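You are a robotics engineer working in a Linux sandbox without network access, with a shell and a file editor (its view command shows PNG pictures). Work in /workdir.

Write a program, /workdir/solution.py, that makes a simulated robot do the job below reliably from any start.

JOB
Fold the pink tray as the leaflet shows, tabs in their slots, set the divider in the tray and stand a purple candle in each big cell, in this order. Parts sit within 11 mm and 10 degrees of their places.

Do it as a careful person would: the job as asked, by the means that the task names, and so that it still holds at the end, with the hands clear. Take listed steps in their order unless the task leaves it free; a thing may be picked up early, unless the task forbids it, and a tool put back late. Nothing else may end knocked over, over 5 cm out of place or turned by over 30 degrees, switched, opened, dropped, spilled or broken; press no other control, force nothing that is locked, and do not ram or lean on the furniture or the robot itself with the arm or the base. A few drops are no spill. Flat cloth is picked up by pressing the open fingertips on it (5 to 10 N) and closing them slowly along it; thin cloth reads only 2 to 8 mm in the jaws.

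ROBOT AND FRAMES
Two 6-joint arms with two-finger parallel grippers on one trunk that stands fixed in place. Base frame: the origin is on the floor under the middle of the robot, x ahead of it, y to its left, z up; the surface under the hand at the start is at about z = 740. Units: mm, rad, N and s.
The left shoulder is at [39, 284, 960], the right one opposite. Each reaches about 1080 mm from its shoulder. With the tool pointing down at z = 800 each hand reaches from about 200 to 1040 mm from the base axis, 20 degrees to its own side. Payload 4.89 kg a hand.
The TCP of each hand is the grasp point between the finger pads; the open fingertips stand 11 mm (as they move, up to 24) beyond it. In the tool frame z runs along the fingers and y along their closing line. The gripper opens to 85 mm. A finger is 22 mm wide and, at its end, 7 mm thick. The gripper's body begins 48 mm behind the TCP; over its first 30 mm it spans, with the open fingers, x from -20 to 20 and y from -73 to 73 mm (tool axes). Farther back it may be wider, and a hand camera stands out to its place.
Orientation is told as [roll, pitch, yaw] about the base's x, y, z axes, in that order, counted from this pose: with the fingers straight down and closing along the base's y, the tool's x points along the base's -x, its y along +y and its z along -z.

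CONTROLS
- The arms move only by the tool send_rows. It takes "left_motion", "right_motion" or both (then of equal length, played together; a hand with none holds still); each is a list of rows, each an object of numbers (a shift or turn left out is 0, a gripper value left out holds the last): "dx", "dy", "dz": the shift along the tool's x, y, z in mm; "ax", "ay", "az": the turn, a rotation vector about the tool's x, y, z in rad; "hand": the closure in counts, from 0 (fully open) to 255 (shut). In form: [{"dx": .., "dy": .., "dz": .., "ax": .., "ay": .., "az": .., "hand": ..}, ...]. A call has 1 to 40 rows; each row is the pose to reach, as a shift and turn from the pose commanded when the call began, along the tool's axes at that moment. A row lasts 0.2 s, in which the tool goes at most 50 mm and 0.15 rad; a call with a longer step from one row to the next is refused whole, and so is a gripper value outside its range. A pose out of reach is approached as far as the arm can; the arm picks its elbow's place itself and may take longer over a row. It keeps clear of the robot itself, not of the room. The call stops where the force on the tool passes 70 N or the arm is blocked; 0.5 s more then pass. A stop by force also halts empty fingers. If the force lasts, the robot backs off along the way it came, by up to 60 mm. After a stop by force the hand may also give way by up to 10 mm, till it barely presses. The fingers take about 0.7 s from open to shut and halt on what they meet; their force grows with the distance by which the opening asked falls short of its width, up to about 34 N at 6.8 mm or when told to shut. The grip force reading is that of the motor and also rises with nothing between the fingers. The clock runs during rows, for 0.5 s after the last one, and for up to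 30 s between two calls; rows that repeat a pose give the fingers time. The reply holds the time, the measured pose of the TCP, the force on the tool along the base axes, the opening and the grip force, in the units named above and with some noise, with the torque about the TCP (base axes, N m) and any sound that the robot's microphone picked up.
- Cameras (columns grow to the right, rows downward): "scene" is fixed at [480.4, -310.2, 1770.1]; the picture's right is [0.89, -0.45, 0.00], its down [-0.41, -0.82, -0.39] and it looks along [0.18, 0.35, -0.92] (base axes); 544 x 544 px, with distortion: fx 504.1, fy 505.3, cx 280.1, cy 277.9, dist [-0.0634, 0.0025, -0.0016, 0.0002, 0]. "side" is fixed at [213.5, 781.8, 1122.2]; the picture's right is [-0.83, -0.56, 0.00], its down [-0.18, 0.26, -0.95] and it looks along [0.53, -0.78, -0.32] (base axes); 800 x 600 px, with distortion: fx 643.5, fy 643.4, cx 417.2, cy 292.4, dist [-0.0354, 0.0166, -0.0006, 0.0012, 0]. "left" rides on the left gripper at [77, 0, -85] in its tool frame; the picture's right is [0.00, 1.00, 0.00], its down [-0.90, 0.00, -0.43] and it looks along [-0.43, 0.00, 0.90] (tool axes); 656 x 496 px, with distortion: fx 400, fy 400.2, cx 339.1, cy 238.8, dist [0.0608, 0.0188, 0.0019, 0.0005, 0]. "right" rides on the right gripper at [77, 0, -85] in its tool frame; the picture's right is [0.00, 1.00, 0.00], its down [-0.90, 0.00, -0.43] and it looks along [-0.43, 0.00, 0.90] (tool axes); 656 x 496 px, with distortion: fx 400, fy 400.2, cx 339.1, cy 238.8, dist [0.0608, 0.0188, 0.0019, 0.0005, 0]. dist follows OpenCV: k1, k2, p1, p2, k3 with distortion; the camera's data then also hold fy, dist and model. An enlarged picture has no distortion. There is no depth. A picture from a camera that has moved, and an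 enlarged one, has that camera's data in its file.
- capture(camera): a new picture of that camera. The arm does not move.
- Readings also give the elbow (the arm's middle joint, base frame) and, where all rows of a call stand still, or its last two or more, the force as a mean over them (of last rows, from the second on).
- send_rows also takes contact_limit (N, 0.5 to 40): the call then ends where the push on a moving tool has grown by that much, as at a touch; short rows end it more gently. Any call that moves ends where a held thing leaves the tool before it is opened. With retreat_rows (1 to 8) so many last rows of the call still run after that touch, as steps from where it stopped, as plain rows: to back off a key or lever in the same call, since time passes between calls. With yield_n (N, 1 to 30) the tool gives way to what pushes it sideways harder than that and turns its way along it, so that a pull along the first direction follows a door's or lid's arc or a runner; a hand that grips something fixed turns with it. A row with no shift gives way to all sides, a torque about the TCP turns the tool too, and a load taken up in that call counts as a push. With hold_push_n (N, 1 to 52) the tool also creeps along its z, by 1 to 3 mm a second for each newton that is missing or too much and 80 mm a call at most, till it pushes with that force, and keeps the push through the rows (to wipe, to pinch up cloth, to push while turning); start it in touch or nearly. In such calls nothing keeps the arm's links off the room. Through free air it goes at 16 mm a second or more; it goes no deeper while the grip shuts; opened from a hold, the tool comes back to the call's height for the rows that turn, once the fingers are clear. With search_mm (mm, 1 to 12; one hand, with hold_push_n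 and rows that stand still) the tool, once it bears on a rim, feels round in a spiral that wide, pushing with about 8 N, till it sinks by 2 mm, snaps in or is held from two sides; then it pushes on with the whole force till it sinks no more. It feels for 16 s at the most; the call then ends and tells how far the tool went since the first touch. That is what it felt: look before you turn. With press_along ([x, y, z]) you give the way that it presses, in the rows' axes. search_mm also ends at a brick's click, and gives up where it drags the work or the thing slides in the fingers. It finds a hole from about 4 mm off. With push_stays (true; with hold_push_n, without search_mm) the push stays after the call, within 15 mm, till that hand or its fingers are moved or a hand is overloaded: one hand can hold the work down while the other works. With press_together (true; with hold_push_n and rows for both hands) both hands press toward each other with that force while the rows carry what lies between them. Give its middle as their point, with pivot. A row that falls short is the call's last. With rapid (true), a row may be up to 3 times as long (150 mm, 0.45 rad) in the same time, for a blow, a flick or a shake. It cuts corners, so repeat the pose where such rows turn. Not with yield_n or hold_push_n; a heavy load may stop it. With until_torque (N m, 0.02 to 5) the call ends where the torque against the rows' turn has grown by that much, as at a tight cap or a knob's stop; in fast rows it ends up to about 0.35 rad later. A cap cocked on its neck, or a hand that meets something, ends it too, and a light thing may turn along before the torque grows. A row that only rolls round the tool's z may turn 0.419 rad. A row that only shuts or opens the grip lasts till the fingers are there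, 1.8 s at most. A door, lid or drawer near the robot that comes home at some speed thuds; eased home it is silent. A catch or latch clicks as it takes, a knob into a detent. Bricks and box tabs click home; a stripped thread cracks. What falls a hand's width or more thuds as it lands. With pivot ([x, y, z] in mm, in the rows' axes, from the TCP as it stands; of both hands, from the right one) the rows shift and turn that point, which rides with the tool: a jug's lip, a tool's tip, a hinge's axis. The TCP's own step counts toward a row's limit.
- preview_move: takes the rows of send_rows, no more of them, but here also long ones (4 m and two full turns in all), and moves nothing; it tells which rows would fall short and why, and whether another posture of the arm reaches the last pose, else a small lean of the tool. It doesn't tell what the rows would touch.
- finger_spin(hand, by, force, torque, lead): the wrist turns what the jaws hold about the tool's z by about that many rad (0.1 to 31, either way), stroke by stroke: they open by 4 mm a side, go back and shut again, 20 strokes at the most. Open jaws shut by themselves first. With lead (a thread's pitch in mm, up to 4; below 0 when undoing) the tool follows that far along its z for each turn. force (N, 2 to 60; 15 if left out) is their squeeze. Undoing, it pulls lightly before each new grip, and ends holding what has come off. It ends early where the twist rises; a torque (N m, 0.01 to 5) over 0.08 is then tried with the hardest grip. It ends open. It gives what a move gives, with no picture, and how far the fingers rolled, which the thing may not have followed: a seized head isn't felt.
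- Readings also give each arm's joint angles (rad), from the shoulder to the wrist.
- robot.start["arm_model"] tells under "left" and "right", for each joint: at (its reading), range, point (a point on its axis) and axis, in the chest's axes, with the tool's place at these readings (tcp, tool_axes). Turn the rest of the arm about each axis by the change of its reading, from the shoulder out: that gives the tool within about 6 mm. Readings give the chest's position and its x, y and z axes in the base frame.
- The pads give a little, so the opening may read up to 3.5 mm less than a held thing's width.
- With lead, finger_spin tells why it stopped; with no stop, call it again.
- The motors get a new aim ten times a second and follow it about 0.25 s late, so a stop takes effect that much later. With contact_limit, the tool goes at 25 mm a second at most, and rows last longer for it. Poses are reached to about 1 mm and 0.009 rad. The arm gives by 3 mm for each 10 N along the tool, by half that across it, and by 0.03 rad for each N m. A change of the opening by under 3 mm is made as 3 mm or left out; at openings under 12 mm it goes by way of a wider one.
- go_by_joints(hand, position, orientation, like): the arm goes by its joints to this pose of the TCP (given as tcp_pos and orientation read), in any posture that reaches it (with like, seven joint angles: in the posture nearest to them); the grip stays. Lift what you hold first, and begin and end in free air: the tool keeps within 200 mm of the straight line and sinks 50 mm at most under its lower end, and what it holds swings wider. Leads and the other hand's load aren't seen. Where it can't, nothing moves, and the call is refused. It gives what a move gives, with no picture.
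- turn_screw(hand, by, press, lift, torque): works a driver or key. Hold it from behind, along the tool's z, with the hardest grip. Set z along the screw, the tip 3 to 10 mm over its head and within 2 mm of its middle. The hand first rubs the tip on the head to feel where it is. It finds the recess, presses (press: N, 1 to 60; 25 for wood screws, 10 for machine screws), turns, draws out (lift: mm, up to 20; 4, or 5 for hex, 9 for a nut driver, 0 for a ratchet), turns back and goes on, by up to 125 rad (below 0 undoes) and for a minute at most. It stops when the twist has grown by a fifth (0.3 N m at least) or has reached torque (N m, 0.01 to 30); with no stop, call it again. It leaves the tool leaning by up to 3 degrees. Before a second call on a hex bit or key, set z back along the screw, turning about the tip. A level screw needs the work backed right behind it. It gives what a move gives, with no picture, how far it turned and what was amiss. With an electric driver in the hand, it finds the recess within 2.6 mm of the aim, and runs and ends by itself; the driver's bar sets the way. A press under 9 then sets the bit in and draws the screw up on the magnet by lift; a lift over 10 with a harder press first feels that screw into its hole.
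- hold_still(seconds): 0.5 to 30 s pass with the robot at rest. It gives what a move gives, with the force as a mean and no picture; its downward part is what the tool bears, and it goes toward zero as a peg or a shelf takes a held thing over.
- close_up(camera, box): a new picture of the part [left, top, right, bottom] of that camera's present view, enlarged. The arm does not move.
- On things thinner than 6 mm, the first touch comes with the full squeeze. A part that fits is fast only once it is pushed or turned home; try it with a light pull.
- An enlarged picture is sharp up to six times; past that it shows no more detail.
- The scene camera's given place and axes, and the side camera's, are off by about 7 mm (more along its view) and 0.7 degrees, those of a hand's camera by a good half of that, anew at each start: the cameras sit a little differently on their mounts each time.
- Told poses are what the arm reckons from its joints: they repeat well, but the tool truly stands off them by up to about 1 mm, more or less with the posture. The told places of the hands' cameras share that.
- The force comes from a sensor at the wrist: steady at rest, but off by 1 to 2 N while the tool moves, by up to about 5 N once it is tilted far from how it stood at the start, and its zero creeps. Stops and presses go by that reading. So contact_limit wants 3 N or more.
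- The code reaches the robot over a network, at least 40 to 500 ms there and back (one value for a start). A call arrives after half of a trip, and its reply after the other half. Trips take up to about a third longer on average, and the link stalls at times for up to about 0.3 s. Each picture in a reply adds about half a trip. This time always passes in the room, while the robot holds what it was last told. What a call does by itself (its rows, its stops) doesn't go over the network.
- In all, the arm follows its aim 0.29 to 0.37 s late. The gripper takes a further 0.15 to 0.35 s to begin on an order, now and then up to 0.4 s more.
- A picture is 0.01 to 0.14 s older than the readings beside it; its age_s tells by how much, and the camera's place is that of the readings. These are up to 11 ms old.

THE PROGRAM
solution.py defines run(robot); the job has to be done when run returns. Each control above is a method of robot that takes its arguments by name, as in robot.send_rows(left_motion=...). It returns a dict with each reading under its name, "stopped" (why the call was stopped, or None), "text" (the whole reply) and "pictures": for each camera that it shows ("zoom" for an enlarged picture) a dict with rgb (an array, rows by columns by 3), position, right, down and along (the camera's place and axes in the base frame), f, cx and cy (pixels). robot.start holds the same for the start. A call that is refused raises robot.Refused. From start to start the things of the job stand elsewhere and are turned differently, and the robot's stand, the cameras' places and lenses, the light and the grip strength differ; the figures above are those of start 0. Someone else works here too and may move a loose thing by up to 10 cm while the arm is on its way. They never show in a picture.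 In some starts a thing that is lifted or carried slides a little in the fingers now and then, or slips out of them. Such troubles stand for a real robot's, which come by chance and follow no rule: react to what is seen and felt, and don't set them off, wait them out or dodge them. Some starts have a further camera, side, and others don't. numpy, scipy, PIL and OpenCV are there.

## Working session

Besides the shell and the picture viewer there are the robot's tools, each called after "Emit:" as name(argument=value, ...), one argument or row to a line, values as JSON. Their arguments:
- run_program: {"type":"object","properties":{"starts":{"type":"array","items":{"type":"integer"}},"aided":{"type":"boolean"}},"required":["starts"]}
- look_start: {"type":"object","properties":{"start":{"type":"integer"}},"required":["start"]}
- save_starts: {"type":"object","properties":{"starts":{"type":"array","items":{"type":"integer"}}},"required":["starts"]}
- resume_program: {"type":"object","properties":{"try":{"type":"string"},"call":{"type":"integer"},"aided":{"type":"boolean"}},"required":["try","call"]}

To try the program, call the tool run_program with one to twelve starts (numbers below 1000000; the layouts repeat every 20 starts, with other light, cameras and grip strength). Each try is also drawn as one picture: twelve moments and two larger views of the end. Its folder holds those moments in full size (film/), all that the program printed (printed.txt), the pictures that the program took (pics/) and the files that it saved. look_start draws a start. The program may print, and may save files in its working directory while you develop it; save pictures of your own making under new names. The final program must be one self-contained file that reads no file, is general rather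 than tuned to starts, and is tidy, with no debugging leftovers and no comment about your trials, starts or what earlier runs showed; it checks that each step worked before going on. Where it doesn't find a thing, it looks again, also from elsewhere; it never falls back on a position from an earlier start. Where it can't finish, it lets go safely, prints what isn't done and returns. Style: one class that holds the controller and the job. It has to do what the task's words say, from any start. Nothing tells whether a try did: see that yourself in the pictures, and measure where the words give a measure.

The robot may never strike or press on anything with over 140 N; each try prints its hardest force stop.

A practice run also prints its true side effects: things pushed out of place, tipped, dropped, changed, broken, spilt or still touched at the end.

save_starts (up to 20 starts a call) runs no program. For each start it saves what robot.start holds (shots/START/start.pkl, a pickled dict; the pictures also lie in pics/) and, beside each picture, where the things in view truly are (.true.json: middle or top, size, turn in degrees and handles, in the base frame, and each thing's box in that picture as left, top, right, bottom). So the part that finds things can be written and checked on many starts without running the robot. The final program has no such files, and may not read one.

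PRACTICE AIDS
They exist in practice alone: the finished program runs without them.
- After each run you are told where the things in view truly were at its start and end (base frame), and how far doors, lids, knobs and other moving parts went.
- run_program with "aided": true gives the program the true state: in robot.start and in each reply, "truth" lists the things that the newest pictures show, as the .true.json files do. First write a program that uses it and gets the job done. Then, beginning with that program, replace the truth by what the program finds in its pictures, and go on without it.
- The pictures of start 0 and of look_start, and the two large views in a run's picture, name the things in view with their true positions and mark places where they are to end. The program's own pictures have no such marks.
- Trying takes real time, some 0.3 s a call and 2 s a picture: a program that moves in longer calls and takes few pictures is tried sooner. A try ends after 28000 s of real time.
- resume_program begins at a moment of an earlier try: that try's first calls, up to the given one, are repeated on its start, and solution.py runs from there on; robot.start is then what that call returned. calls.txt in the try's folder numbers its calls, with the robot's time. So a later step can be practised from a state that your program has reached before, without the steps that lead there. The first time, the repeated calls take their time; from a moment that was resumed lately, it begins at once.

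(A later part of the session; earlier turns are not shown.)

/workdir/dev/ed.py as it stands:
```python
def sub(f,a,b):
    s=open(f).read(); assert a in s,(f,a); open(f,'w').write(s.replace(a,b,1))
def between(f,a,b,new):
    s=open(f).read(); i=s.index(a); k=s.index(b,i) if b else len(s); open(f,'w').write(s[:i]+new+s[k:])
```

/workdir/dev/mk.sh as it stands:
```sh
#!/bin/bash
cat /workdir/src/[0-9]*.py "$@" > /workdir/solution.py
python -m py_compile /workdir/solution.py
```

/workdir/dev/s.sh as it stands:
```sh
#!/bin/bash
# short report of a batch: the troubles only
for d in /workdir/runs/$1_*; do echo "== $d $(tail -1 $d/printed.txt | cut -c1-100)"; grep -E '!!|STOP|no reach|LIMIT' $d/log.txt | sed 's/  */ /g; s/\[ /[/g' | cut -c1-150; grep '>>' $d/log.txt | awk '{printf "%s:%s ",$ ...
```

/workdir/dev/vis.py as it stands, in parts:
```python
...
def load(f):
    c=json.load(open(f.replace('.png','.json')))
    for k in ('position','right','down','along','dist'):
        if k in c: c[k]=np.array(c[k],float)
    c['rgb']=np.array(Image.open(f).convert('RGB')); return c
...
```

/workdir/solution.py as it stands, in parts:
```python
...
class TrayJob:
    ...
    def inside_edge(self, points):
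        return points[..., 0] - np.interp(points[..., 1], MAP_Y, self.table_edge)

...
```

Emit:
run_program(
  starts=[1,3,6,8,10,11,12,15,16,17],
  aided=true,
)

```text
start 1: the program ran to its end; ended at 700 s after 342 calls; force stops 0; side effects: none; picture: runs/054_start1/film.png
truly, at the start (base frame, mm): pink tray middle [673.0, 92.0, 741.0], turned -105.0 degrees; card divider middle [606.0, -302.0, 762.0], turned -133.0 degrees; blossom candle middle [788.0, -94.0, 766.0], turned 123.0 degrees; blossom candle middle [580.0, -162.0, 773.0], turned -12.0 degrees; blossom candle middle [740.0, -282.0, 773.0], turned -50.0 degrees; pink tray front wall middle [596.0, 113.0, 741.0], turned to -0.0 degrees (shut 90.0, open 0.0); pink tray right front ear middle [569.0, 9.0, 741.0], turned to -0.0 degrees (shut 90.0, open 0.0); pink tray left front ear middle [626.0, 216.0, 741.0], turned to -0.0 degrees (shut 90.0, open 0.0); pink tray right outer wall middle [644.0, -14.0, 741.0], turned to 0.0 degrees (shut 90.0, open 0.0); pink tray left outer wall middle [702.0, 197.0, 741.0], turned to 0.0 degrees (shut 90.0, open 0.0); pink tray right wall top middle [637.0, -39.0, 741.0], turned to -0.0 degrees (shut 90.0, open 0.0); pink tray left wall top middle [709.0, 222.0, 741.0], turned to -0.0 degrees (shut 90.0, open 0.0); pink tray right inner wall middle [631.0, -63.0, 741.0], turned to -0.0 degrees (shut 90.0, open 0.0); pink tray left inner wall middle [715.0, 247.0, 741.0], turned to -0.0 degrees (shut 90.0, open 0.0); pink tray back wall middle [750.0, 71.0, 741.0], turned to -0.0 degrees (shut 90.0, open 0.0); candle board middle [670.0, -210.0, 746.0], turned -90.0 degrees
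truly, at the end (base frame, mm): pink tray middle [584.0, 61.0, 741.0], turned -176.0 degrees; card divider middle [583.0, 61.0, 751.0], turned 4.0 degrees; blossom candle middle [637.0, 66.0, 762.0], turned -120.0 degrees; blossom candle middle [583.0, 62.0, 762.0], turned -26.0 degrees; blossom candle middle [530.0, 57.0, 762.0], turned -56.0 degrees; candle board middle [670.0, -210.0, 746.0], turned -90.0 degrees; pink tray right back ear middle [503.0, 22.0, 763.0], turned to 89.5 degrees (shut 90.0, open 0.0); pink tray front wall middle [579.0, 117.0, 765.0], turned to 89.3 degrees (shut 90.0, open 0.0); pink tray back wall middle [588.0, 5.0, 765.0], turned to 89.3 degrees (shut 90.0, open 0.0); pink tray right front ear middle [498.0, 86.0, 763.0], turned to 89.5 degrees (shut 90.0, open 0.0); pink tray right wall top middle [500.0, 54.0, 788.0], turned to 91.6 degrees (shut 90.0, open 0.0)
truly, parts that move: pink tray front wall turns from 90 (shut) to 0 (open) degrees: -0 at the start, -0 to 138.6 on the way, 89.3 at the end; pink tray right front ear turns from 90 (shut) to 0 (open) degrees: -0 at the start, -2.7 to 153.9 on the way, 89.5 at the end; pink tray left front ear turns from 90 (shut) to 0 (open) degrees: -0 at the start, -2.7 to 153 on the way, 89.5 at the end; pink tray right outer wall turns from 90 (shut) to 0 (open) degrees: 0 at the start, 0 to 90.5 on the way, 89.4 at the end; pink tray left outer wall turns from 90 (shut) to 0 (open) degrees: 0 at the start, -0.1 to 90.4 on the way, 89.4 at the end; pink tray right wall top turns from 90 (shut) to 0 (open) degrees: -0 at the start, -0.7 to 93.1 on the way, 91.6 at the end; pink tray left wall top turns from 90 (shut) to 0 (open) degrees: -0 at the start, -0 to 92.3 on the way, 90.8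 at the end; pink tray right inner wall turns from 90 (shut) to 0 (open) degrees: -0 at the start, -1.1 to 129.6 on the way, 87.6 at the end
move candle: it has been moved
The job is done.

start 3: the program ran to its end; ended at 859 s after 410 calls; force stops 0; side effects: none; picture: runs/054_start3/film.png
truly, at the start (base frame, mm): pink tray middle [636.0, 227.0, 741.0], turned 104.0 degrees; card divider middle [576.0, -128.0, 762.0], turned 112.0 degrees; blossom candle middle [712.0, -1.0, 773.0], turned 129.0 degrees; blossom candle middle [810.0, -68.0, 759.0], turned -91.0 degrees; blossom candle middle [712.0, -187.0, 773.0], turned -14.0 degrees; pink tray back wall middle [559.0, 208.0, 741.0], turned to -0.0 degrees (shut 90.0, open 0.0); pink tray right back ear middle [535.0, 313.0, 741.0], turned to -0.0 degrees (shut 90.0, open 0.0); candle board middle [660.0, -91.0, 746.0], turned -89.0 degrees; pink tray left back ear middle [586.0, 104.0, 741.0], turned to 0.0 degrees (shut 90.0, open 0.0); pink tray right outer wall middle [610.0, 333.0, 741.0], turned to 0.0 degrees (shut 90.0, open 0.0); pink tray left outer wall middle [662.0, 120.0, 741.0], turned to 0.0 degrees (shut 90.0, open 0.0); pink tray right wall top middle [604.0, 358.0, 741.0], turned to -0.0 degrees (shut 90.0, open 0.0); pink tray left wall top middle [668.0, 95.0, 741.0], turned to -0.0 degrees (shut 90.0, open 0.0); pink tray right inner wall middle [598.0, 383.0, 741.0], turned to -0.0 degrees (shut 90.0, open 0.0); pink tray front wall middle [713.0, 246.0, 741.0], turned to -0.0 degrees (shut 90.0, open 0.0); pink tray left inner wall middle [674.0, 71.0, 741.0], turned to -0.0 degrees (shut 90.0, open 0.0)
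truly, at the end (base frame, mm): pink tray middle [583.0, 174.0, 741.0], turned 178.0 degrees; card divider middle [583.0, 173.0, 751.0], turned -2.0 degrees; blossom candle middle [638.0, 171.0, 762.0], turned 160.0 degrees; blossom candle middle [584.0, 173.0, 762.0], turned 75.0 degrees; blossom candle middle [529.0, 175.0, 762.0], turned -35.0 degrees; candle board middle [660.0, -91.0, 746.0], turned -89.0 degrees; pink tray right front ear middle [501.0, 208.0, 763.0], turned to 89.5 degrees (shut 90.0, open 0.0); pink tray front wall middle [585.0, 230.0, 765.0], turned to 89.3 degrees (shut 90.0, open 0.0); pink tray right wall top middle [499.0, 176.0, 788.0], turned to 94.0 degrees (shut 90.0, open 0.0)
truly, parts that move: pink tray back wall turns from 90 (shut) to 0 (open) degrees: -0 at the start, -0 to 138.7 on the way, 89.3 at the end; pink tray right back ear turns from 90 (shut) to 0 (open) degrees: -0 at the start, -3.9 to 153.8 on the way, 89.5 at the end; pink tray left back ear turns from 90 (shut) to 0 (open) degrees: 0 at the start, -3.9 to 152.3 on the way, 89.5 at the end; pink tray right outer wall turns from 90 (shut) to 0 (open) degrees: 0 at the start, 0 to 90.6 on the way, 89.4 at the end; pink tray left outer wall turns from 90 (shut) to 0 (open) degrees: 0 at the start, -0.1 to 90.5 on the way, 89.4 at the end; pink tray right wall top turns from 90 (shut) to 0 (open) degrees: -0 at the start, -0.4 to 95.5 on the way, 94 at the end; pink tray left wall top turns from 90 (shut) to 0 (open) degrees: -0 at the start, -0 to 92.2 on the way, 90.9 at the end; pink tray right inner wall turns from 90 (shut) to 0 (open) degrees: -0 at the start, -0.7 to 130.2 on the way, 85.1 at the end
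The job is done.

start 6: the program ran to its end; ended at 724 s after 352 calls; force stops 0; side effects: none; picture: runs/054_start6/film.png
truly, at the start (base frame, mm): pink tray middle [644.0, 271.0, 741.0], turned 46.0 degrees; card divider middle [595.0, -80.0, 762.0], turned 1.0 degrees; blossom candle middle [798.0, 44.0, 759.0], turned -93.0 degrees; blossom candle middle [753.0, -52.0, 773.0], turned -149.0 degrees; blossom candle middle [764.0, -153.0, 773.0], turned 126.0 degrees; candle board middle [675.0, -77.0, 746.0], turned -76.0 degrees; pink tray right back ear middle [663.0, 402.0, 741.0], turned to -0.0 degrees (shut 90.0, open 0.0); pink tray right wall top middle [738.0, 368.0, 741.0], turned to -0.0 degrees (shut 90.0, open 0.0); pink tray right outer wall middle [720.0, 350.0, 741.0], turned to 0.0 degrees (shut 90.0, open 0.0); pink tray right inner wall middle [756.0, 386.0, 741.0], turned to -0.0 degrees (shut 90.0, open 0.0); pink tray back wall middle [587.0, 326.0, 741.0], turned to -0.0 degrees (shut 90.0, open 0.0); pink tray right front ear middle [775.0, 294.0, 741.0], turned to -0.0 degrees (shut 90.0, open 0.0); pink tray front wall middle [701.0, 216.0, 741.0], turned to -0.0 degrees (shut 90.0, open 0.0); pink tray left back ear middle [513.0, 248.0, 741.0], turned to 0.0 degrees (shut 90.0, open 0.0); pink tray left outer wall middle [568.0, 192.0, 741.0], turned to 0.0 degrees (shut 90.0, open 0.0); tray leaflet middle [951.0, 207.0, 873.0], turned -87.0 degrees
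truly, at the end (base frame, mm): pink tray middle [578.0, 166.0, 741.0], turned 1.0 degrees; card divider middle [579.0, 166.0, 751.0], turned 2.0 degrees; blossom candle middle [633.0, 167.0, 762.0], turned 102.0 degrees; blossom candle middle [579.0, 166.0, 762.0], turned -175.0 degrees; blossom candle middle [524.0, 164.0, 762.0], turned 107.0 degrees; candle board middle [675.0, -77.0, 746.0], turned -76.0 degrees; pink tray back wall middle [577.0, 223.0, 765.0], turned to 89.3 degrees (shut 90.0, open 0.0); pink tray left back ear middle [493.0, 197.0, 763.0], turned to 89.5 degrees (shut 90.0, open 0.0)
truly, parts that move: pink tray right back ear turns from 90 (shut) to 0 (open) degrees: -0 at the start, -5.9 to 154.9 on the way, 89.5 at the end; pink tray right wall top turns from 90 (shut) to 0 (open) degrees: -0 at the start, -0 to 89.9 on the way, 88.7 at the end; pink tray right outer wall turns from 90 (shut) to 0 (open) degrees: 0 at the start, -0.1 to 90.6 on the way, 89.4 at the end; pink tray right inner wall turns from 90 (shut) to 0 (open) degrees: -0 at the start, -0 to 126.5 on the way, 90.4 at the end; pink tray back wall turns from 90 (shut) to 0 (open) degrees: -0 at the start, -0 to 140.3 on the way, 89.3 at the end; pink tray right front ear turns from 90 (shut) to 0 (open) degrees: -0 at the start, -0 to 154.3 on the way, 89.5 at the end; pink tray front wall turns from 90 (shut) to 0 (open) degrees: -0 at the start, -0 to 136.9 on the way, 89.3 at the end; pink tray left back ear turns from 90 (shut) to 0 (open) degrees: 0 at the start, -5.9 to 154.1 on the way, 89.5 at the end
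The job is done.

start 8: the program ran to its end; ended at 851 s after 325 calls; force stops 0; side effects: none; picture: runs/054_start8/film.png
truly, at the start (base frame, mm): pink tray middle [638.0, 191.0, 741.0], turned -70.0 degrees; card divider middle [565.0, -172.0, 762.0], turned 44.0 degrees; blossom candle middle [755.0, -66.0, 773.0], turned 51.0 degrees; blossom candle middle [732.0, -161.0, 773.0], turned -49.0 degrees; blossom candle middle [729.0, -258.0, 773.0], turned -21.0 degrees; candle board middle [641.0, -149.0, 746.0], turned -98.0 degrees; pink tray back wall middle [713.0, 218.0, 741.0], turned to -0.0 degrees (shut 90.0, open 0.0); pink tray right outer wall middle [675.0, 88.0, 741.0], turned to 0.0 degrees (shut 90.0, open 0.0); pink tray front wall middle [563.0, 164.0, 741.0], turned to -0.0 degrees (shut 90.0, open 0.0); pink tray right back ear middle [748.0, 116.0, 741.0], turned to -0.0 degrees (shut 90.0, open 0.0); pink tray right wall top middle [684.0, 64.0, 741.0], turned to -0.0 degrees (shut 90.0, open 0.0); pink tray right front ear middle [601.0, 63.0, 741.0], turned to -0.0 degrees (shut 90.0, open 0.0); pink tray left outer wall middle [601.0, 294.0, 741.0], turned to 0.0 degrees (shut 90.0, open 0.0); pink tray right inner wall middle [692.0, 40.0, 741.0], turned to -0.0 degrees (shut 90.0, open 0.0); pink tray left back ear middle [675.0, 319.0, 741.0], turned to 0.0 degrees (shut 90.0, open 0.0); pink tray left front ear middle [528.0, 266.0, 741.0], turned to -0.0 degrees (shut 90.0, open 0.0)
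truly, at the end (base frame, mm): pink tray middle [573.0, 119.0, 741.0], turned -2.0 degrees; card divider middle [572.0, 120.0, 751.0], turned 178.0 degrees; blossom candle middle [628.0, 119.0, 762.0], turned 22.0 degrees; blossom candle middle [572.0, 120.0, 762.0], turned -71.0 degrees; blossom candle middle [518.0, 121.0, 762.0], turned -35.0 degrees; candle board middle [641.0, -149.0, 746.0], turned -98.0 degrees; pink tray left back ear middle [490.0, 154.0, 763.0], turned to 89.5 degrees (shut 90.0, open 0.0); pink tray back wall middle [575.0, 176.0, 765.0], turned to 89.4 degrees (shut 90.0, open 0.0); pink tray left wall top middle [489.0, 122.0, 788.0], turned to 93.4 degrees (shut 90.0, open 0.0)
truly, parts that move: pink tray back wall turns from 90 (shut) to 0 (open) degrees: -0 at the start, -0 to 140.5 on the way, 89.4 at the end; pink tray right outer wall turns from 90 (shut) to 0 (open) degrees: 0 at the start, -0.1 to 90.6 on the way, 89.4 at the end; pink tray front wall turns from 90 (shut) to 0 (open) degrees: -0 at the start, -0 to 138.5 on the way, 89.4 at the end; pink tray right back ear turns from 90 (shut) to 0 (open) degrees: -0 at the start, -6.3 to 159 on the way, 89.5 at the end; pink tray right wall top turns from 90 (shut) to 0 (open) degrees: -0 at the start, -0 to 91.5 on the way, 89.9 at the end; pink tray right front ear turns from 90 (shut) to 0 (open) degrees: -0 at the start, -2.6 to 154.8 on the way, 89.5 at the end; pink tray left outer wall turns from 90 (shut) to 0 (open) degrees: 0 at the start, 0 to 90.6 on the way, 89.4 at the end; pink tray right inner wall turns from 90 (shut) to 0 (open) degrees: -0 at the start, -0 to 128.4 on the way, 89.3 at the end
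The job is done.

start 10: the program ran to its end; ended at 713 s after 330 calls; force stops 0; side effects: none; picture: runs/054_start10/film.png
truly, at the start (base frame, mm): pink tray middle [609.0, 97.0, 741.0], turned -121.0 degrees; card divider middle [563.0, -158.0, 762.0], turned 10.0 degrees; blossom candle middle [742.0, -184.0, 773.0], turned 116.0 degrees; blossom candle middle [653.0, -263.0, 773.0], turned 165.0 degrees; blossom candle middle [784.0, -308.0, 773.0], turned 94.0 degrees; pink tray front wall middle [541.0, 138.0, 741.0], turned to -0.0 degrees (shut 90.0, open 0.0); pink tray right front ear middle [486.0, 45.0, 741.0], turned to -0.0 degrees (shut 90.0, open 0.0); pink tray right outer wall middle [552.0, 3.0, 741.0], turned to 0.0 degrees (shut 90.0, open 0.0); pink tray right wall top middle [539.0, -19.0, 741.0], turned to -0.0 degrees (shut 90.0, open 0.0); pink tray left front ear middle [598.0, 229.0, 741.0], turned to -0.0 degrees (shut 90.0, open 0.0); pink tray back wall middle [677.0, 56.0, 741.0], turned to -0.0 degrees (shut 90.0, open 0.0); pink tray left outer wall middle [666.0, 190.0, 741.0], turned to 0.0 degrees (shut 90.0, open 0.0); pink tray right inner wall middle [526.0, -40.0, 741.0], turned to -0.0 degrees (shut 90.0, open 0.0); pink tray right back ear middle [620.0, -36.0, 741.0], turned to -0.0 degrees (shut 90.0, open 0.0); pink tray left wall top middle [679.0, 212.0, 741.0], turned to -0.0 degrees (shut 90.0, open 0.0); pink tray left back ear middle [732.0, 148.0, 741.0], turned to 0.0 degrees (shut 90.0, open 0.0)
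truly, at the end (base frame, mm): pink tray middle [557.0, 62.0, 741.0], turned -178.0 degrees; card divider middle [558.0, 62.0, 751.0], turned 2.0 degrees; blossom candle middle [612.0, 65.0, 762.0], turned 100.0 degrees; blossom candle middle [558.0, 63.0, 762.0], turned 152.0 degrees; blossom candle middle [504.0, 60.0, 762.0], turned 88.0 degrees; candle board middle [675.0, -222.0, 746.0], turned -87.0 degrees; pink tray front wall middle [555.0, 119.0, 765.0], turned to 89.3 degrees (shut 90.0, open 0.0); pink tray right back ear middle [475.0, 27.0, 763.0], turned to 89.5 degrees (shut 90.0, open 0.0); pink tray back wall middle [559.0, 6.0, 765.0], turned to 89.3 degrees (shut 90.0, open 0.0); pink tray right front ear middle [473.0, 91.0, 763.0], turned to 89.5 degrees (shut 90.0, open 0.0); pink tray right wall top middle [474.0, 59.0, 788.0], turned to 94.6 degrees (shut 90.0, open 0.0)
truly, parts that move: pink tray front wall turns from 90 (shut) to 0 (open) degrees: -0 at the start, -0 to 139.2 on the way, 89.3 at the end; pink tray right front ear turns from 90 (shut) to 0 (open) degrees: -0 at the start, -3.7 to 152 on the way, 89.5 at the end; pink tray right outer wall turns from 90 (shut) to 0 (open) degrees: 0 at the start, 0 to 90.6 on the way, 89.4 at the end; pink tray right wall top turns from 90 (shut) to 0 (open) degrees: -0 at the start, -0 to 96.1 on the way, 94.6 at the end; pink tray left front ear turns from 90 (shut) to 0 (open) degrees: -0 at the start, -3.7 to 156.9 on the way, 89.5 at the end; pink tray back wall turns from 90 (shut) to 0 (open) degrees: -0 at the start, -0 to 138.1 on the way, 89.3 at the end; pink tray left outer wall turns from 90 (shut) to 0 (open) degrees: 0 at the start, -0.1 to 90.7 on the way, 89.4 at the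 end; pink tray right inner wall turns from 90 (shut) to 0 (open) degrees: -0 at the start, -0 to 131 on the way, 84.5 at the end
The job is done.

start 11: the program ran to its end; ended at 816 s after 331 calls; force stops 0; side effects: none; picture: runs/054_start11/film.png
truly, at the start (base frame, mm): pink tray middle [697.0, 249.0, 741.0], turned -143.0 degrees; card divider middle [601.0, 10.0, 762.0], turned 83.0 degrees; blossom candle middle [762.0, 28.0, 773.0], turned -86.0 degrees; blossom candle middle [751.0, -57.0, 773.0], turned -131.0 degrees; blossom candle middle [789.0, -142.0, 773.0], turned 105.0 degrees; pink tray front wall middle [649.0, 313.0, 741.0], turned to -0.0 degrees (shut 90.0, open 0.0); pink tray right front ear middle [564.0, 247.0, 741.0], turned to -0.0 degrees (shut 90.0, open 0.0); pink tray left front ear middle [737.0, 376.0, 741.0], turned to -0.0 degrees (shut 90.0, open 0.0); pink tray right outer wall middle [609.0, 183.0, 741.0], turned to 0.0 degrees (shut 90.0, open 0.0); pink tray left outer wall middle [785.0, 314.0, 741.0], turned to 0.0 degrees (shut 90.0, open 0.0); pink tray right wall top middle [589.0, 168.0, 741.0], turned to -0.0 degrees (shut 90.0, open 0.0); pink tray left wall top middle [805.0, 330.0, 741.0], turned to -0.0 degrees (shut 90.0, open 0.0); pink tray right inner wall middle [568.0, 153.0, 741.0], turned to -0.0 degrees (shut 90.0, open 0.0); pink tray back wall middle [745.0, 185.0, 741.0], turned to -0.0 degrees (shut 90.0, open 0.0); pink tray left inner wall middle [826.0, 345.0, 741.0], turned to -0.0 degrees (shut 90.0, open 0.0); candle board middle [697.0, -49.0, 746.0], turned -86.0 degrees
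truly, at the end (base frame, mm): pink tray middle [616.0, 243.0, 741.0], turned -177.0 degrees; card divider middle [615.0, 242.0, 751.0], turned 3.0 degrees; blossom candle middle [670.0, 245.0, 762.0], turned -54.0 degrees; blossom candle middle [615.0, 242.0, 762.0], turned -93.0 degrees; blossom candle middle [562.0, 239.0, 762.0], turned 87.0 degrees; pink tray right front ear middle [530.0, 270.0, 763.0], turned to 89.5 degrees (shut 90.0, open 0.0)
truly, parts that move: pink tray front wall turns from 90 (shut) to 0 (open) degrees: -0 at the start, -0 to 139.1 on the way, 89.3 at the end; pink tray right front ear turns from 90 (shut) to 0 (open) degrees: -0 at the start, -3.6 to 152.9 on the way, 89.5 at the end; pink tray left front ear turns from 90 (shut) to 0 (open) degrees: -0 at the start, -3.6 to 155.8 on the way, 89.5 at the end; pink tray right outer wall turns from 90 (shut) to 0 (open) degrees: 0 at the start, 0 to 90.5 on the way, 89.4 at the end; pink tray left outer wall turns from 90 (shut) to 0 (open) degrees: 0 at the start, -0.1 to 90.4 on the way, 89.4 at the end; pink tray right wall top turns from 90 (shut) to 0 (open) degrees: -0 at the start, -0.7 to 91.5 on the way, 90 at the end; pink tray left wall top turns from 90 (shut) to 0 (open) degrees: -0 at the start, -0 to 90.6 on the way, 89.5 at the end; pink tray right inner wall turns from 90 (shut) to 0 (open) degrees: -0 at the start, -0.5 to 132.3 on the way, 89.1 at the end
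The job is done.

start 12: the program ran to its end; ended at 922 s after 397 calls; force stops 0; side effects: none; picture: runs/054_start12/film.png
truly, at the start (base frame, mm): pink tray middle [679.0, 169.0, 741.0], turned 104.0 degrees; card divider middle [557.0, -217.0, 762.0], turned -133.0 degrees; blossom candle middle [733.0, -132.0, 773.0], turned -23.0 degrees; blossom candle middle [714.0, -222.0, 773.0], turned -71.0 degrees; blossom candle middle [782.0, -338.0, 760.0], turned -93.0 degrees; pink tray back wall middle [602.0, 150.0, 741.0], turned to -0.0 degrees (shut 90.0, open 0.0); pink tray left back ear middle [629.0, 46.0, 741.0], turned to 0.0 degrees (shut 90.0, open 0.0); pink tray right back ear middle [578.0, 255.0, 741.0], turned to -0.0 degrees (shut 90.0, open 0.0); pink tray left outer wall middle [705.0, 63.0, 741.0], turned to 0.0 degrees (shut 90.0, open 0.0); pink tray right outer wall middle [653.0, 275.0, 741.0], turned to 0.0 degrees (shut 90.0, open 0.0); pink tray left wall top middle [711.0, 38.0, 741.0], turned to -0.0 degrees (shut 90.0, open 0.0); pink tray right wall top middle [647.0, 300.0, 741.0], turned to -0.0 degrees (shut 90.0, open 0.0); pink tray left inner wall middle [717.0, 13.0, 741.0], turned to -0.0 degrees (shut 90.0, open 0.0); pink tray right inner wall middle [641.0, 325.0, 741.0], turned to -0.0 degrees (shut 90.0, open 0.0); pink tray front wall middle [756.0, 188.0, 741.0], turned to -0.0 degrees (shut 90.0, open 0.0); pink tray left front ear middle [780.0, 83.0, 741.0], turned to -0.0 degrees (shut 90.0, open 0.0)
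truly, at the end (base frame, mm): pink tray middle [566.0, 84.0, 741.0], turned 173.0 degrees; card divider middle [565.0, 84.0, 751.0], turned -7.0 degrees; blossom candle middle [619.0, 78.0, 762.0], turned -58.0 degrees; blossom candle middle [565.0, 84.0, 762.0], turned -94.0 degrees; blossom candle middle [513.0, 91.0, 762.0], turned 138.0 degrees; candle board middle [644.0, -220.0, 746.0], turned -91.0 degrees; pink tray right front ear middle [487.0, 126.0, 763.0], turned to 89.5 degrees (shut 90.0, open 0.0); pink tray back wall middle [559.0, 28.0, 765.0], turned to 89.3 degrees (shut 90.0, open 0.0); pink tray front wall middle [572.0, 140.0, 765.0], turned to 89.3 degrees (shut 90.0, open 0.0); pink tray right wall top middle [483.0, 94.0, 788.0], turned to 89.4 degrees (shut 90.0, open 0.0); pink tray right back ear middle [479.0, 62.0, 763.0], turned to 89.5 degrees (shut 90.0, open 0.0)
truly, parts that move: pink tray back wall turns from 90 (shut) to 0 (open) degrees: -0 at the start, -0 to 138.3 on the way, 89.3 at the end; pink tray left back ear turns from 90 (shut) to 0 (open) degrees: 0 at the start, -2.3 to 156.6 on the way, 89.5 at the end; pink tray right back ear turns from 90 (shut) to 0 (open) degrees: -0 at the start, -2.3 to 154.3 on the way, 89.5 at the end; pink tray left outer wall turns from 90 (shut) to 0 (open) degrees: 0 at the start, -0.1 to 90.6 on the way, 89.4 at the end; pink tray right outer wall turns from 90 (shut) to 0 (open) degrees: 0 at the start, 0 to 90.6 on the way, 89.5 at the end; pink tray left wall top turns from 90 (shut) to 0 (open) degrees: -0 at the start, -0 to 91.8 on the way, 90.4 at the end; pink tray right wall top turns from 90 (shut) to 0 (open) degrees: -0 at the start, -0 to 103.7 on the way, 89.4 at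 the end; pink tray left inner wall turns from 90 (shut) to 0 (open) degrees: -0 at the start, -0 to 127.9 on the way, 88.8 at the end
The job is done.

start 15: the program ran to its end; ended at 814 s after 328 calls; force stops 0; side effects: none; picture: runs/054_start15/film.png
truly, at the start (base frame, mm): pink tray middle [653.0, 224.0, 741.0], turned 59.0 degrees; card divider middle [587.0, -128.0, 762.0], turned 144.0 degrees; blossom candle middle [779.0, -118.0, 773.0], turned 179.0 degrees; blossom candle middle [737.0, -179.0, 773.0], turned -74.0 degrees; blossom candle middle [602.0, -257.0, 773.0], turned 151.0 degrees; pink tray left back ear middle [531.0, 171.0, 741.0], turned to 0.0 degrees (shut 90.0, open 0.0); pink tray left outer wall middle [597.0, 130.0, 741.0], turned to 0.0 degrees (shut 90.0, open 0.0); pink tray left wall top middle [584.0, 108.0, 741.0], turned to -0.0 degrees (shut 90.0, open 0.0); pink tray left inner wall middle [571.0, 86.0, 741.0], turned to -0.0 degrees (shut 90.0, open 0.0); pink tray back wall middle [585.0, 265.0, 741.0], turned to -0.0 degrees (shut 90.0, open 0.0); pink tray left front ear middle [665.0, 92.0, 741.0], turned to -0.0 degrees (shut 90.0, open 0.0); pink tray front wall middle [721.0, 183.0, 741.0], turned to -0.0 degrees (shut 90.0, open 0.0); pink tray right back ear middle [641.0, 356.0, 741.0], turned to -0.0 degrees (shut 90.0, open 0.0); pink tray right outer wall middle [709.0, 318.0, 741.0], turned to 0.0 degrees (shut 90.0, open 0.0); candle board middle [667.0, -174.0, 746.0], turned -94.0 degrees; pink tray right wall top middle [722.0, 340.0, 741.0], turned to -0.0 degrees (shut 90.0, open 0.0)
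truly, at the end (base frame, mm): pink tray middle [586.0, 95.0, 741.0], turned 4.0 degrees; card divider middle [587.0, 96.0, 751.0], turned -176.0 degrees; blossom candle middle [641.0, 101.0, 762.0], turned 160.0 degrees; blossom candle middle [587.0, 97.0, 762.0], turned -89.0 degrees; blossom candle middle [533.0, 93.0, 762.0], turned 138.0 degrees; candle board middle [667.0, -174.0, 746.0], turned -94.0 degrees; pink tray back wall middle [582.0, 152.0, 765.0], turned to 89.3 degrees (shut 90.0, open 0.0); pink tray left back ear middle [500.0, 122.0, 763.0], turned to 89.5 degrees (shut 90.0, open 0.0); pink tray left front ear middle [505.0, 58.0, 763.0], turned to 89.5 degrees (shut 90.0, open 0.0)
truly, parts that move: pink tray left back ear turns from 90 (shut) to 0 (open) degrees: 0 at the start, -2.1 to 152.1 on the way, 89.5 at the end; pink tray left outer wall turns from 90 (shut) to 0 (open) degrees: 0 at the start, -0.2 to 90.5 on the way, 89.4 at the end; pink tray left wall top turns from 90 (shut) to 0 (open) degrees: -0 at the start, -0.3 to 89.9 on the way, 88.4 at the end; pink tray left inner wall turns from 90 (shut) to 0 (open) degrees: -0 at the start, -0.7 to 129 on the way, 90.7 at the end; pink tray back wall turns from 90 (shut) to 0 (open) degrees: -0 at the start, -0 to 138.1 on the way, 89.3 at the end; pink tray left front ear turns from 90 (shut) to 0 (open) degrees: -0 at the start, -3.2 to 150.5 on the way, 89.5 at the end; pink tray front wall turns from 90 (shut) to 0 (open) degrees: -0 at the start, -0 to 138.9 on the way, 89.3 at the end; pink tray right back ear turns from 90 (shut) to 0 (open) degrees: -0 at the start, -2.1 to 153.4 on the way, 89.5 at the end
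The job is done.

start 16: the program ran to its end; ended at 734 s after 347 calls; force stops 0; side effects: none; picture: runs/054_start16/film.png
truly, at the start (base frame, mm): pink tray middle [688.0, 309.0, 741.0], turned 103.0 degrees; card divider middle [556.0, -32.0, 762.0], turned 87.0 degrees; blossom candle middle [717.0, -40.0, 773.0], turned -78.0 degrees; blossom candle middle [770.0, -149.0, 773.0], turned 139.0 degrees; blossom candle middle [629.0, -159.0, 773.0], turned 169.0 degrees; pink tray left outer wall middle [712.0, 202.0, 741.0], turned to 0.0 degrees (shut 90.0, open 0.0); pink tray back wall middle [610.0, 291.0, 741.0], turned to -0.0 degrees (shut 90.0, open 0.0); pink tray left back ear middle [636.0, 187.0, 741.0], turned to 0.0 degrees (shut 90.0, open 0.0); pink tray left wall top middle [718.0, 177.0, 741.0], turned to -0.0 degrees (shut 90.0, open 0.0); pink tray front wall middle [766.0, 326.0, 741.0], turned to -0.0 degrees (shut 90.0, open 0.0); pink tray left front ear middle [788.0, 221.0, 741.0], turned to -0.0 degrees (shut 90.0, open 0.0); pink tray left inner wall middle [724.0, 152.0, 741.0], turned to -0.0 degrees (shut 90.0, open 0.0); pink tray right outer wall middle [664.0, 416.0, 741.0], turned to 0.0 degrees (shut 90.0, open 0.0); candle board middle [664.0, -88.0, 746.0], turned -88.0 degrees; pink tray right back ear middle [588.0, 397.0, 741.0], turned to -0.0 degrees (shut 90.0, open 0.0); pink tray right front ear middle [740.0, 431.0, 741.0], turned to -0.0 degrees (shut 90.0, open 0.0)
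truly, at the end (base frame, mm): pink tray middle [562.0, 206.0, 741.0], turned 179.0 degrees; card divider middle [562.0, 205.0, 751.0], turned -1.0 degrees; blossom candle middle [617.0, 204.0, 762.0], turned -45.0 degrees; blossom candle middle [509.0, 206.0, 762.0], turned 118.0 degrees; blossom candle middle [562.0, 206.0, 762.0], turned 144.0 degrees; candle board middle [664.0, -88.0, 746.0], turned -88.0 degrees; pink tray front wall middle [563.0, 262.0, 765.0], turned to 89.3 degrees (shut 90.0, open 0.0); pink tray right front ear middle [479.0, 240.0, 763.0], turned to 89.5 degrees (shut 90.0, open 0.0); pink tray right wall top middle [478.0, 208.0, 788.0], turned to 88.4 degrees (shut 90.0, open 0.0)
truly, parts that move: pink tray left outer wall turns from 90 (shut) to 0 (open) degrees: 0 at the start, -0.1 to 90.6 on the way, 89.4 at the end; pink tray back wall turns from 90 (shut) to 0 (open) degrees: -0 at the start, -0 to 140 on the way, 89.3 at the end; pink tray left back ear turns from 90 (shut) to 0 (open) degrees: 0 at the start, -5.5 to 155.3 on the way, 89.5 at the end; pink tray left wall top turns from 90 (shut) to 0 (open) degrees: -0 at the start, -0 to 88.7 on the way, 88 at the end; pink tray front wall turns from 90 (shut) to 0 (open) degrees: -0 at the start, -0 to 140 on the way, 89.3 at the end; pink tray left front ear turns from 90 (shut) to 0 (open) degrees: -0 at the start, -5.3 to 153 on the way, 89.5 at the end; pink tray left inner wall turns from 90 (shut) to 0 (open) degrees: -0 at the start, -0 to 129.1 on the way, 91.1 at the end; pink tray right outer wall turns from 90 (shut) to 0 (open) degrees: 0 at the start, 0 to 90.6 on the way, 89.5 at the end
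The job is done.

start 17: the program ran to its end; ended at 703 s after 343 calls; force stops 0; side effects: none; picture: runs/054_start17/film.png
truly, at the start (base frame, mm): pink tray middle [698.0, 60.0, 741.0], turned -23.0 degrees; card divider middle [614.0, -168.0, 762.0], turned 96.0 degrees; blossom candle middle [653.0, -342.0, 759.0], turned -6.0 degrees; blossom candle middle [756.0, -136.0, 773.0], turned 170.0 degrees; blossom candle middle [801.0, -261.0, 773.0], turned 42.0 degrees; pink tray left wall top middle [574.0, 114.0, 741.0], turned to -0.0 degrees (shut 90.0, open 0.0); pink tray left back ear middle [630.0, 174.0, 741.0], turned to 0.0 degrees (shut 90.0, open 0.0); pink tray left inner wall middle [551.0, 124.0, 741.0], turned to -0.0 degrees (shut 90.0, open 0.0); pink tray left outer wall middle [598.0, 103.0, 741.0], turned to 0.0 degrees (shut 90.0, open 0.0); pink tray left front ear middle [568.0, 31.0, 741.0], turned to -0.0 degrees (shut 90.0, open 0.0); pink tray back wall middle [730.0, 133.0, 741.0], turned to -0.0 degrees (shut 90.0, open 0.0); pink tray front wall middle [666.0, -13.0, 741.0], turned to -0.0 degrees (shut 90.0, open 0.0); candle board middle [715.0, -213.0, 746.0], turned -94.0 degrees; pink tray right back ear middle [828.0, 89.0, 741.0], turned to -0.0 degrees (shut 90.0, open 0.0); pink tray right outer wall middle [798.0, 16.0, 741.0], turned to 0.0 degrees (shut 90.0, open 0.0); pink tray right front ear middle [766.0, -54.0, 741.0], turned to -0.0 degrees (shut 90.0, open 0.0)
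truly, at the end (base frame, mm): pink tray middle [612.0, 62.0, 741.0], turned 5.0 degrees; card divider middle [612.0, 62.0, 751.0], turned -175.0 degrees; blossom candle middle [559.0, 59.0, 762.0], turned -141.0 degrees; blossom candle middle [667.0, 67.0, 762.0], turned 152.0 degrees; blossom candle middle [612.0, 63.0, 762.0], turned 34.0 degrees; candle board middle [715.0, -213.0, 746.0], turned -94.0 degrees; pink tray left front ear middle [532.0, 23.0, 763.0], turned to 89.5 degrees (shut 90.0, open 0.0); pink tray left back ear middle [526.0, 87.0, 763.0], turned to 89.5 degrees (shut 90.0, open 0.0); pink tray back wall middle [608.0, 118.0, 765.0], turned to 89.3 degrees (shut 90.0, open 0.0)
truly, parts that move: pink tray left wall top turns from 90 (shut) to 0 (open) degrees: -0 at the start, -0.2 to 93.9 on the way, 92.4 at the end; pink tray left back ear turns from 90 (shut) to 0 (open) degrees: 0 at the start, -4.1 to 154.4 on the way, 89.5 at the end; pink tray left inner wall turns from 90 (shut) to 0 (open) degrees: -0 at the start, -0 to 130.2 on the way, 86.8 at the end; pink tray left outer wall turns from 90 (shut) to 0 (open) degrees: 0 at the start, -0.4 to 90.5 on the way, 89.4 at the end; pink tray left front ear turns from 90 (shut) to 0 (open) degrees: -0 at the start, -2.2 to 153.9 on the way, 89.5 at the end; pink tray back wall turns from 90 (shut) to 0 (open) degrees: -0 at the start, -0 to 139.3 on the way, 89.3 at the end; pink tray front wall turns from 90 (shut) to 0 (open) degrees: -0 at the start, -0 to 138.3 on the way, 89.3 at the end; pink tray right back ear turns from 90 (shut) to 0 (open) degrees: -0 at the start, -4.1 to 153.6 on the way, 89.5 at the end
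The job is done.
```

```bash
cd /workdir; n=$(ls runs | tail -1 | cut -c1-3); dev/s.sh $n
```

```text
== /workdir/runs/054_start1 The job is done.
 543 !! move_candle it has been moved
0:make_tr 91:raise_w 140:raise_w 191:fold_ea 238:fold_ea 284:close_e 367:close_e 445:put_in_ 445:survey 456:set_div 503:check_d 517:put_in_ 524:move_ca 552:move_ca 600:move_ca 647:move_ca 695:park 698:park 
== /workdir/runs/054_start10 The job is done.
0:make_tr 91:raise_w 154:raise_w 206:fold_ea 253:fold_ea 305:close_e 391:close_e 475:put_in_ 475:survey 486:set_div 537:check_d 552:put_in_ 559:move_ca 608:move_ca 658:move_ca 708:park 711:park 
== /workdir/runs/054_start11 The job is done.
0:make_tr 84:raise_w 141:raise_w 196:raise_w 252:fold_ea 304:fold_ea 356:close_e 452:close_e 541:put_in_ 541:survey 554:set_div 611:check_d 623:put_in_ 632:move_ca 690:move_ca 748:move_ca 809:park 814:park 
== /workdir/runs/054_start12 The job is done.
0:make_tr 216:raise_w 272:raise_w 327:fold_ea 377:fold_ea 429:close_e 517:close_e 602:put_in_ 602:survey 614:set_div 669:check_d 684:put_in_ 692:move_ca 747:move_ca 802:move_ca 861:move_ca 917:park 920:park 
== /workdir/runs/054_start15 The job is done.
0:make_tr 112:raise_w 170:raise_w 230:fold_ea 282:fold_ea 335:close_e 435:close_e 528:put_in_ 528:survey 542:set_div 600:check_d 617:put_in_ 626:move_ca 686:move_ca 746:move_ca 807:park 811:park 
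== /workdir/runs/054_start16 The job is done.
0:make_tr 135:raise_w 185:raise_w 235:fold_ea 281:fold_ea 327:close_e 412:close_e 492:put_in_ 492:survey 503:set_div 551:check_d 561:put_in_ 568:move_ca 616:move_ca 666:move_ca 730:park 734:park 
== /workdir/runs/054_start17 The job is done.
0:make_tr 72:raise_w 121:raise_w 171:fold_ea 218:fold_ea 264:close_e 348:close_e 427:put_in_ 427:survey 437:set_div 485:check_d 498:put_in_ 505:move_ca 552:move_ca 599:move_ca 651:move_ca 698:park 701:park 
== /workdir/runs/054_start3 The job is done.
 730 no reach right [530.9 -308.5 850.4] [-0.6 0.8 0.2] 6 right hand would fall short: row 4, 5, 6 (row 4: the arm would meet the robot's body; short 
 730 no reach right [561.7 -337.9 850.4] [-0.5 0.8 0.2] 6 right hand would fall short: row 4, 5, 6 (row 4: the arm would meet the robot's body; short 
0:make_tr 205:raise_w 255:raise_w 305:fold_ea 354:fold_ea 400:close_e 488:close_e 571:put_in_ 571:survey 582:set_div 632:check_d 643:put_in_ 650:move_ca 698:move_ca 756:move_ca 803:move_ca 854:park 857:park 
== /workdir/runs/054_start6 The job is done.
0:make_tr 77:raise_w 129:raise_w 180:fold_ea 226:fold_ea 274:close_e 360:close_e 442:put_in_ 442:survey 452:set_div 502:check_d 512:put_in_ 519:move_ca 577:move_ca 623:move_ca 671:move_ca 719:park 722:park 
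== /workdir/runs/054_start8 The job is done.
0:make_tr 132:raise_w 191:raise_w 252:fold_ea 306:fold_ea 362:close_e 460:close_e 549:put_in_ 549:survey 563:set_div 624:check_d 641:put_in_ 651:move_ca 714:move_ca 779:move_ca 843:park 848:park 
```

View /workdir/runs/054_start12/film.png

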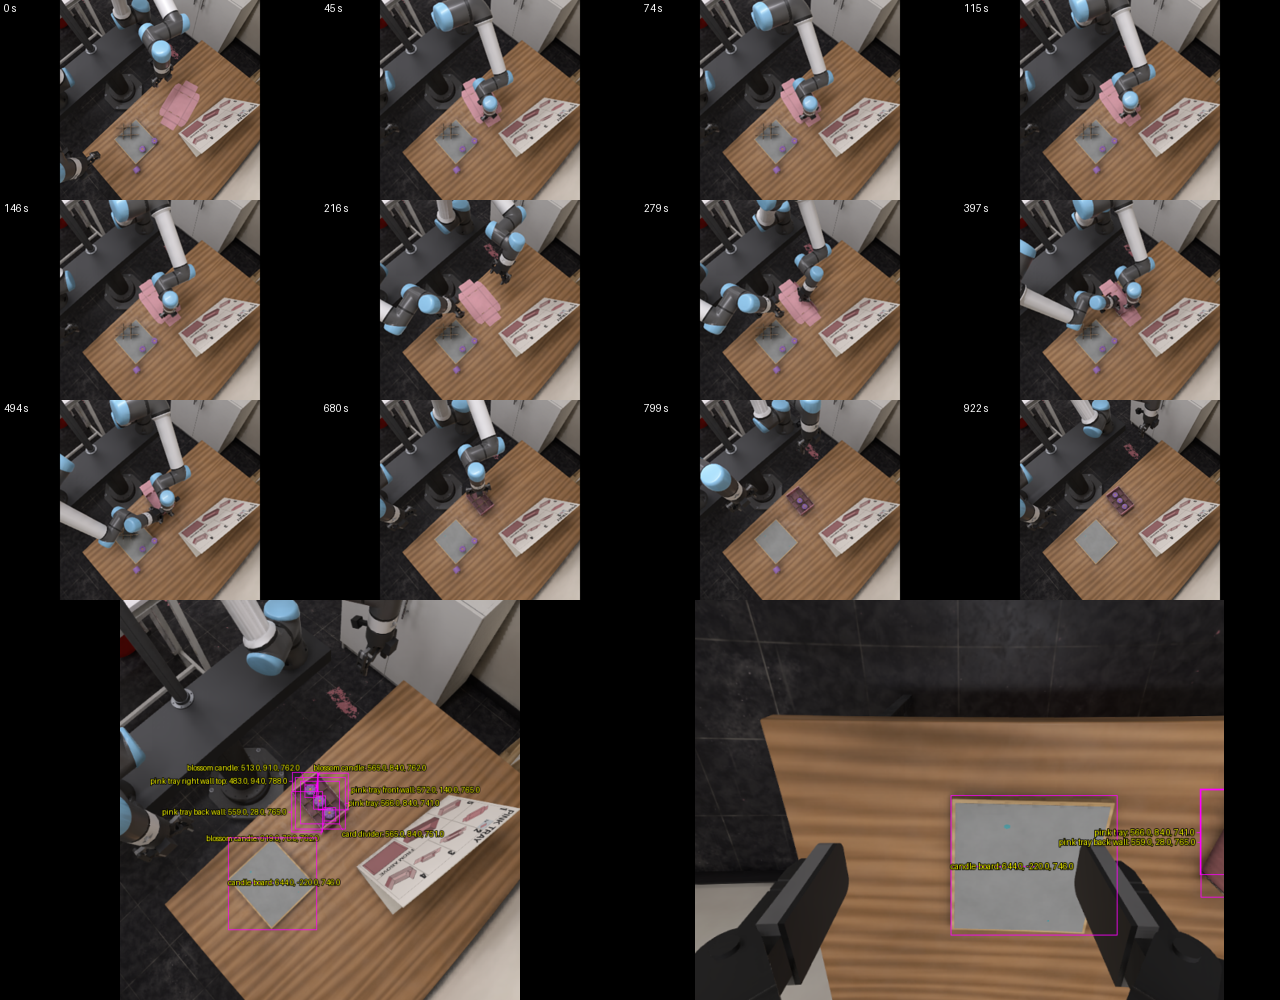

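```bash
cd /workdir; dev/mk.sh; wc -l solution.py; python -m pyflakes solution.py 2>&1 | head; grep -nE 'truth|open\(|pickle|Dev|log\(' solution.py; awk 'length>135{print FILENAME": "FNR": "length}' solution.py; python - <<'E'
import re,ast
s=open('/workdir/solution.py').read(); t=ast.parse(s)
names=[n.name for n in ast.walk(t) if isinstance(n,ast.FunctionDef)]+re.findall(r'\b[A-Z][A-Z_]{2,}\b',s)
print('used once only:',[n for n in set(names) if len(re.findall(r'\b%s\b'%n,s))<2])
E
grep -n '#' solution.py | cut -c1-160
```

```text
1307 solution.py
python3.13: No module named pyflakes
351:        tint = np.log(rgb[..., [0, 2]] / rgb[..., [1]]) - WOOD.astype(np.float32)
solution.py: 999: 142
used once only: ['run', 'BORDER_CONSTANT', 'TCP', 'MORPH_TOPHAT', 'MORPH_ELLIPSE', '__init__', 'MORPH_BLACKHAT', 'MORPH_CLOSE']
19:# The robot.
33:# Boxes (x, y and z ranges in the tool frame) round the gripper's body, the wrist and the camera.
38:# The card: hinge lines, panel lengths and the outline of an ear (along it, up the wall).
43:# Where each fold's angle stands in the card's state [x, y, yaw, angles ...].
49:# The way (u and z of the inner fingertip's back, opening, tilt in degrees) that rolls an end wall up and
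50:# over, catches it from outside with the other finger, and turns its inner wall down between the two.
57:# Places (u, v) beside the flat card that fingers and cameras need while they fold it.
60:# The finished tray, the divider and the board.
67:# A candle, from its middle: the outline as (height, radius), its foot and the blossom's yellow heart.
70:# The tool may be this far off a candle's axis and still stand it in its cell.
73:# The map of the table, and the wood's colour as (ln R/G, ln B/G).
99:    # ------------------------------------------------------------------ geometry
148:    # The pose of a loose thing is [x, y, z, yaw, tilt about x, tilt about y].
182:    # ------------------------------------------------------------------ motion
183:    # A waypoint is (TCP position, tool axes, opening or None, mm per row on the way there).
275:            # Card that springs off the fingers stops both arms; the other's press and the rest of the way go on.
340:    # ------------------------------------------------------------------ pictures
495:    # ------------------------------------------------------------------ finding the things
624:    # ------------------------------------------------------------------ getting ready
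662:        # Of the large things, the board lies within the wood; the leaflet slopes up from its far border.
774:    # ------------------------------------------------------------------ folding
926:            # The tabs slide over the floor to their slots only while the press is light.
964:    # ------------------------------------------------------------------ picking and placing
1065:    # ------------------------------------------------------------------ the divider
1137:    # ------------------------------------------------------------------ the candles
1251:    # ------------------------------------------------------------------ the job
```

```bash
cd /workdir; cat > /tmp/a.py <<'E'
import pickle,glob,numpy as np
np.set_printoptions(precision=1,suppress=True)
for r in ('054_start12','054_start3','054_start16','054_start8'):
    print(r, [l.strip() for l in open('/workdir/runs/%s/log.txt'%r) if 'goal' in l])
    D=[pickle.load(open(f,'rb')) for f in sorted(glob.glob('/workdir/runs/%s/dump/*.pkl'%r))][:18]
    for d,n in zip(D[4:],D[5:]):
        t=[t for t in d['truth'] if t['name']=='pink tray']
        if d['camera']=='left' and t: print('  %.0f'%d['state']['time_s'],n['card'][:2],'%.1f'%np.degrees(n['card'][2]),t[0]['centre'][:2],t[0]['yaw'],end=';')
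    print()
E
python /tmp/a.py; sed -n 999p solution.py
```

```text
054_start12 ['8 edge 436.0 goal [565.  60.   0.] fault -12']
  18 [586.3  79.2] -14.5 [679.0, 169.0] 104.0;  34 [565.  60.] 0.0 [606.0, 136.0] 136.0;  49 [565.  60.] 0.0 [569.0, 93.0] 165.0;  67 [565.  60.] 0.0 [567.0, 89.0] 167.0;  82 [565.  60.] 0.0 [566.0, 87.0] 169.0;  97 [565.  60.] 0.0 [564.0, 84.0] 170.0;  112 [565.  60.] 0.0 [563.0, 83.0] 171.0;  127 [565.  60.] 0.0 [563.0, 83.0] 171.0;  142 [565.  60.] 0.0 [563.0, 82.0] 172.0;  157 [565.  60.] 0.0 [562.0, 81.0] 172.0;  176 [565.  60.] 0.0 [562.0, 81.0] 173.0;  180 [565.  60.] 0.0 [562.0, 81.0] 173.0;  184 [565.  60.] 0.0 [562.0, 81.0] 173.0;
054_start3 ['6 edge 434.0 goal [575. 170.   0.] fault -10']
  15 [575. 170.] 0.0 [636.0, 227.0] 104.0;  33 [575. 170.] 0.0 [602.0, 204.0] 149.0;  50 [575. 170.] 0.0 [583.0, 180.0] 172.0;  66 [575. 170.] 0.0 [580.0, 176.0] 175.0;  82 [575. 170.] 0.0 [579.0, 176.0] 175.0;  96 [575. 170.] 0.0 [579.0, 175.0] 176.0;  110 [575. 170.] 0.0 [579.0, 175.0] 176.0;  124 [575. 170.] 0.0 [578.0, 175.0] 176.0;  137 [575. 170.] 0.0 [578.0, 175.0] 176.0;  151 [575. 170.] 0.0 [577.0, 175.0] 176.0;  168 [575. 170.] 0.0 [577.0, 175.0] 176.0;  171 [575. 170.] 0.0 [577.0, 175.0] 176.0;  174 [575. 170.] 0.0 [577.0, 175.0] 176.0;
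054_start16 ['8 edge 438.0 goal [565. 200.   0.] fault -13']
  17 [594.1 224.5] -17.9 [688.0, 309.0] 103.0;  32 [565. 200.] 0.0 [598.0, 246.0] 149.0;  46 [565. 200.] 0.0 [562.0, 212.0] 173.0;  63 [565. 200.] 0.0 [558.0, 206.0] 176.0;  79 [565. 200.] 0.0 [557.0, 205.0] 177.0;  93 [566.4 203.3] -2.0 [557.0, 205.0] 178.0;  98 [566.4 203.3] -2.0 [557.0, 205.0] 178.0;  102 [566.4 203.3] -2.0 [557.0, 205.0] 178.0;  105 [566.4 203.3] -2.0 [557.0, 205.0] 178.0;  111 [557.5 205.5] -2.7 [557.0, 205.0] 178.0;
054_start8 ['8 edge 438.0 goal [575. 120.   0.] fault -12']
  20 [575. 120.] 0.0 [638.0, 191.0] -70.0;  39 [575. 120.] 0.0 [598.0, 151.0] -27.0;  60 [575. 120.] 0.0 [578.0, 127.0] -8.0;  79 [576.8 122.3] -1.8 [571.0, 117.0] -2.0;  86 [576.8 122.3] -1.8 [571.0, 117.0] -2.0;  91 [576.8 122.3] -1.8 [571.0, 117.0] -2.0;  95 [576.8 122.3] -1.8 [571.0, 117.0] -2.0;  102 [569.8 118. ] -2.0 [571.0, 117.0] -2.0;  132 [569.4 116.8] -1.1 [571.0, 117.0] -2.0;
        room = np.min([room, self.inside_edge(spots) - 30] + [np.linalg.norm(spots - candle, axis=1) - 30 for candle in self.candles], axis=0)
```

```bash
cd /workdir; python - <<'E'
import sys; sys.path.insert(0,'dev')
from ed import *
sub('src/50_pack.py',"""        room = np.min([room, self.inside_edge(spots) - 30] + [np.linalg.norm(spots - candle, axis=1) - 30 for candle in self.candles], axis=0)
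""","""        gaps = [self.inside_edge(spots)] + [np.linalg.norm(spots - candle, axis=1) for candle in self.candles]
        room = np.minimum(room, np.min(gaps, axis=0) - 30)
""")
E
dev/mk.sh; cp solution.py dev/final_v1.py; tail -22 solution.py
```

```text
                break
            filled = [self.cell(index, 26) for index in range(len(CELLS)) if index not in empty]
            loose = [candle for candle in self.candles if all(np.linalg.norm(candle - cell) > 22 for cell in filled)]
            loose.sort(key=lambda candle: np.linalg.norm(candle - self.on_card(0, 0)))
            done = loose and self.attempt(self.move_candle, loose[failures // 2 % len(loose)], empty[0])
            failures = 0 if done else failures + 1
        raise RuntimeError(f'{len(empty)} of the big cells have no candle')

    def work(self):
        steps = [(self.make_tray, 'folding the tray'), (self.put_in_divider, 'setting the divider in it'),
                 (self.put_in_candles, 'standing the candles in it')]
        while steps and self.attempt(steps[0][0]):
            steps.pop(0)
        for hand in SIDE:
            self.rise(hand, 120)
        for hand in SIDE:
            self.attempt(self.park, hand, self.card[1])
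        print('Not done: ' + ', '.join(name for _, name in steps) + '.' if steps else 'The job is done.')


def run(robot):
    TrayJob(robot).work()
```

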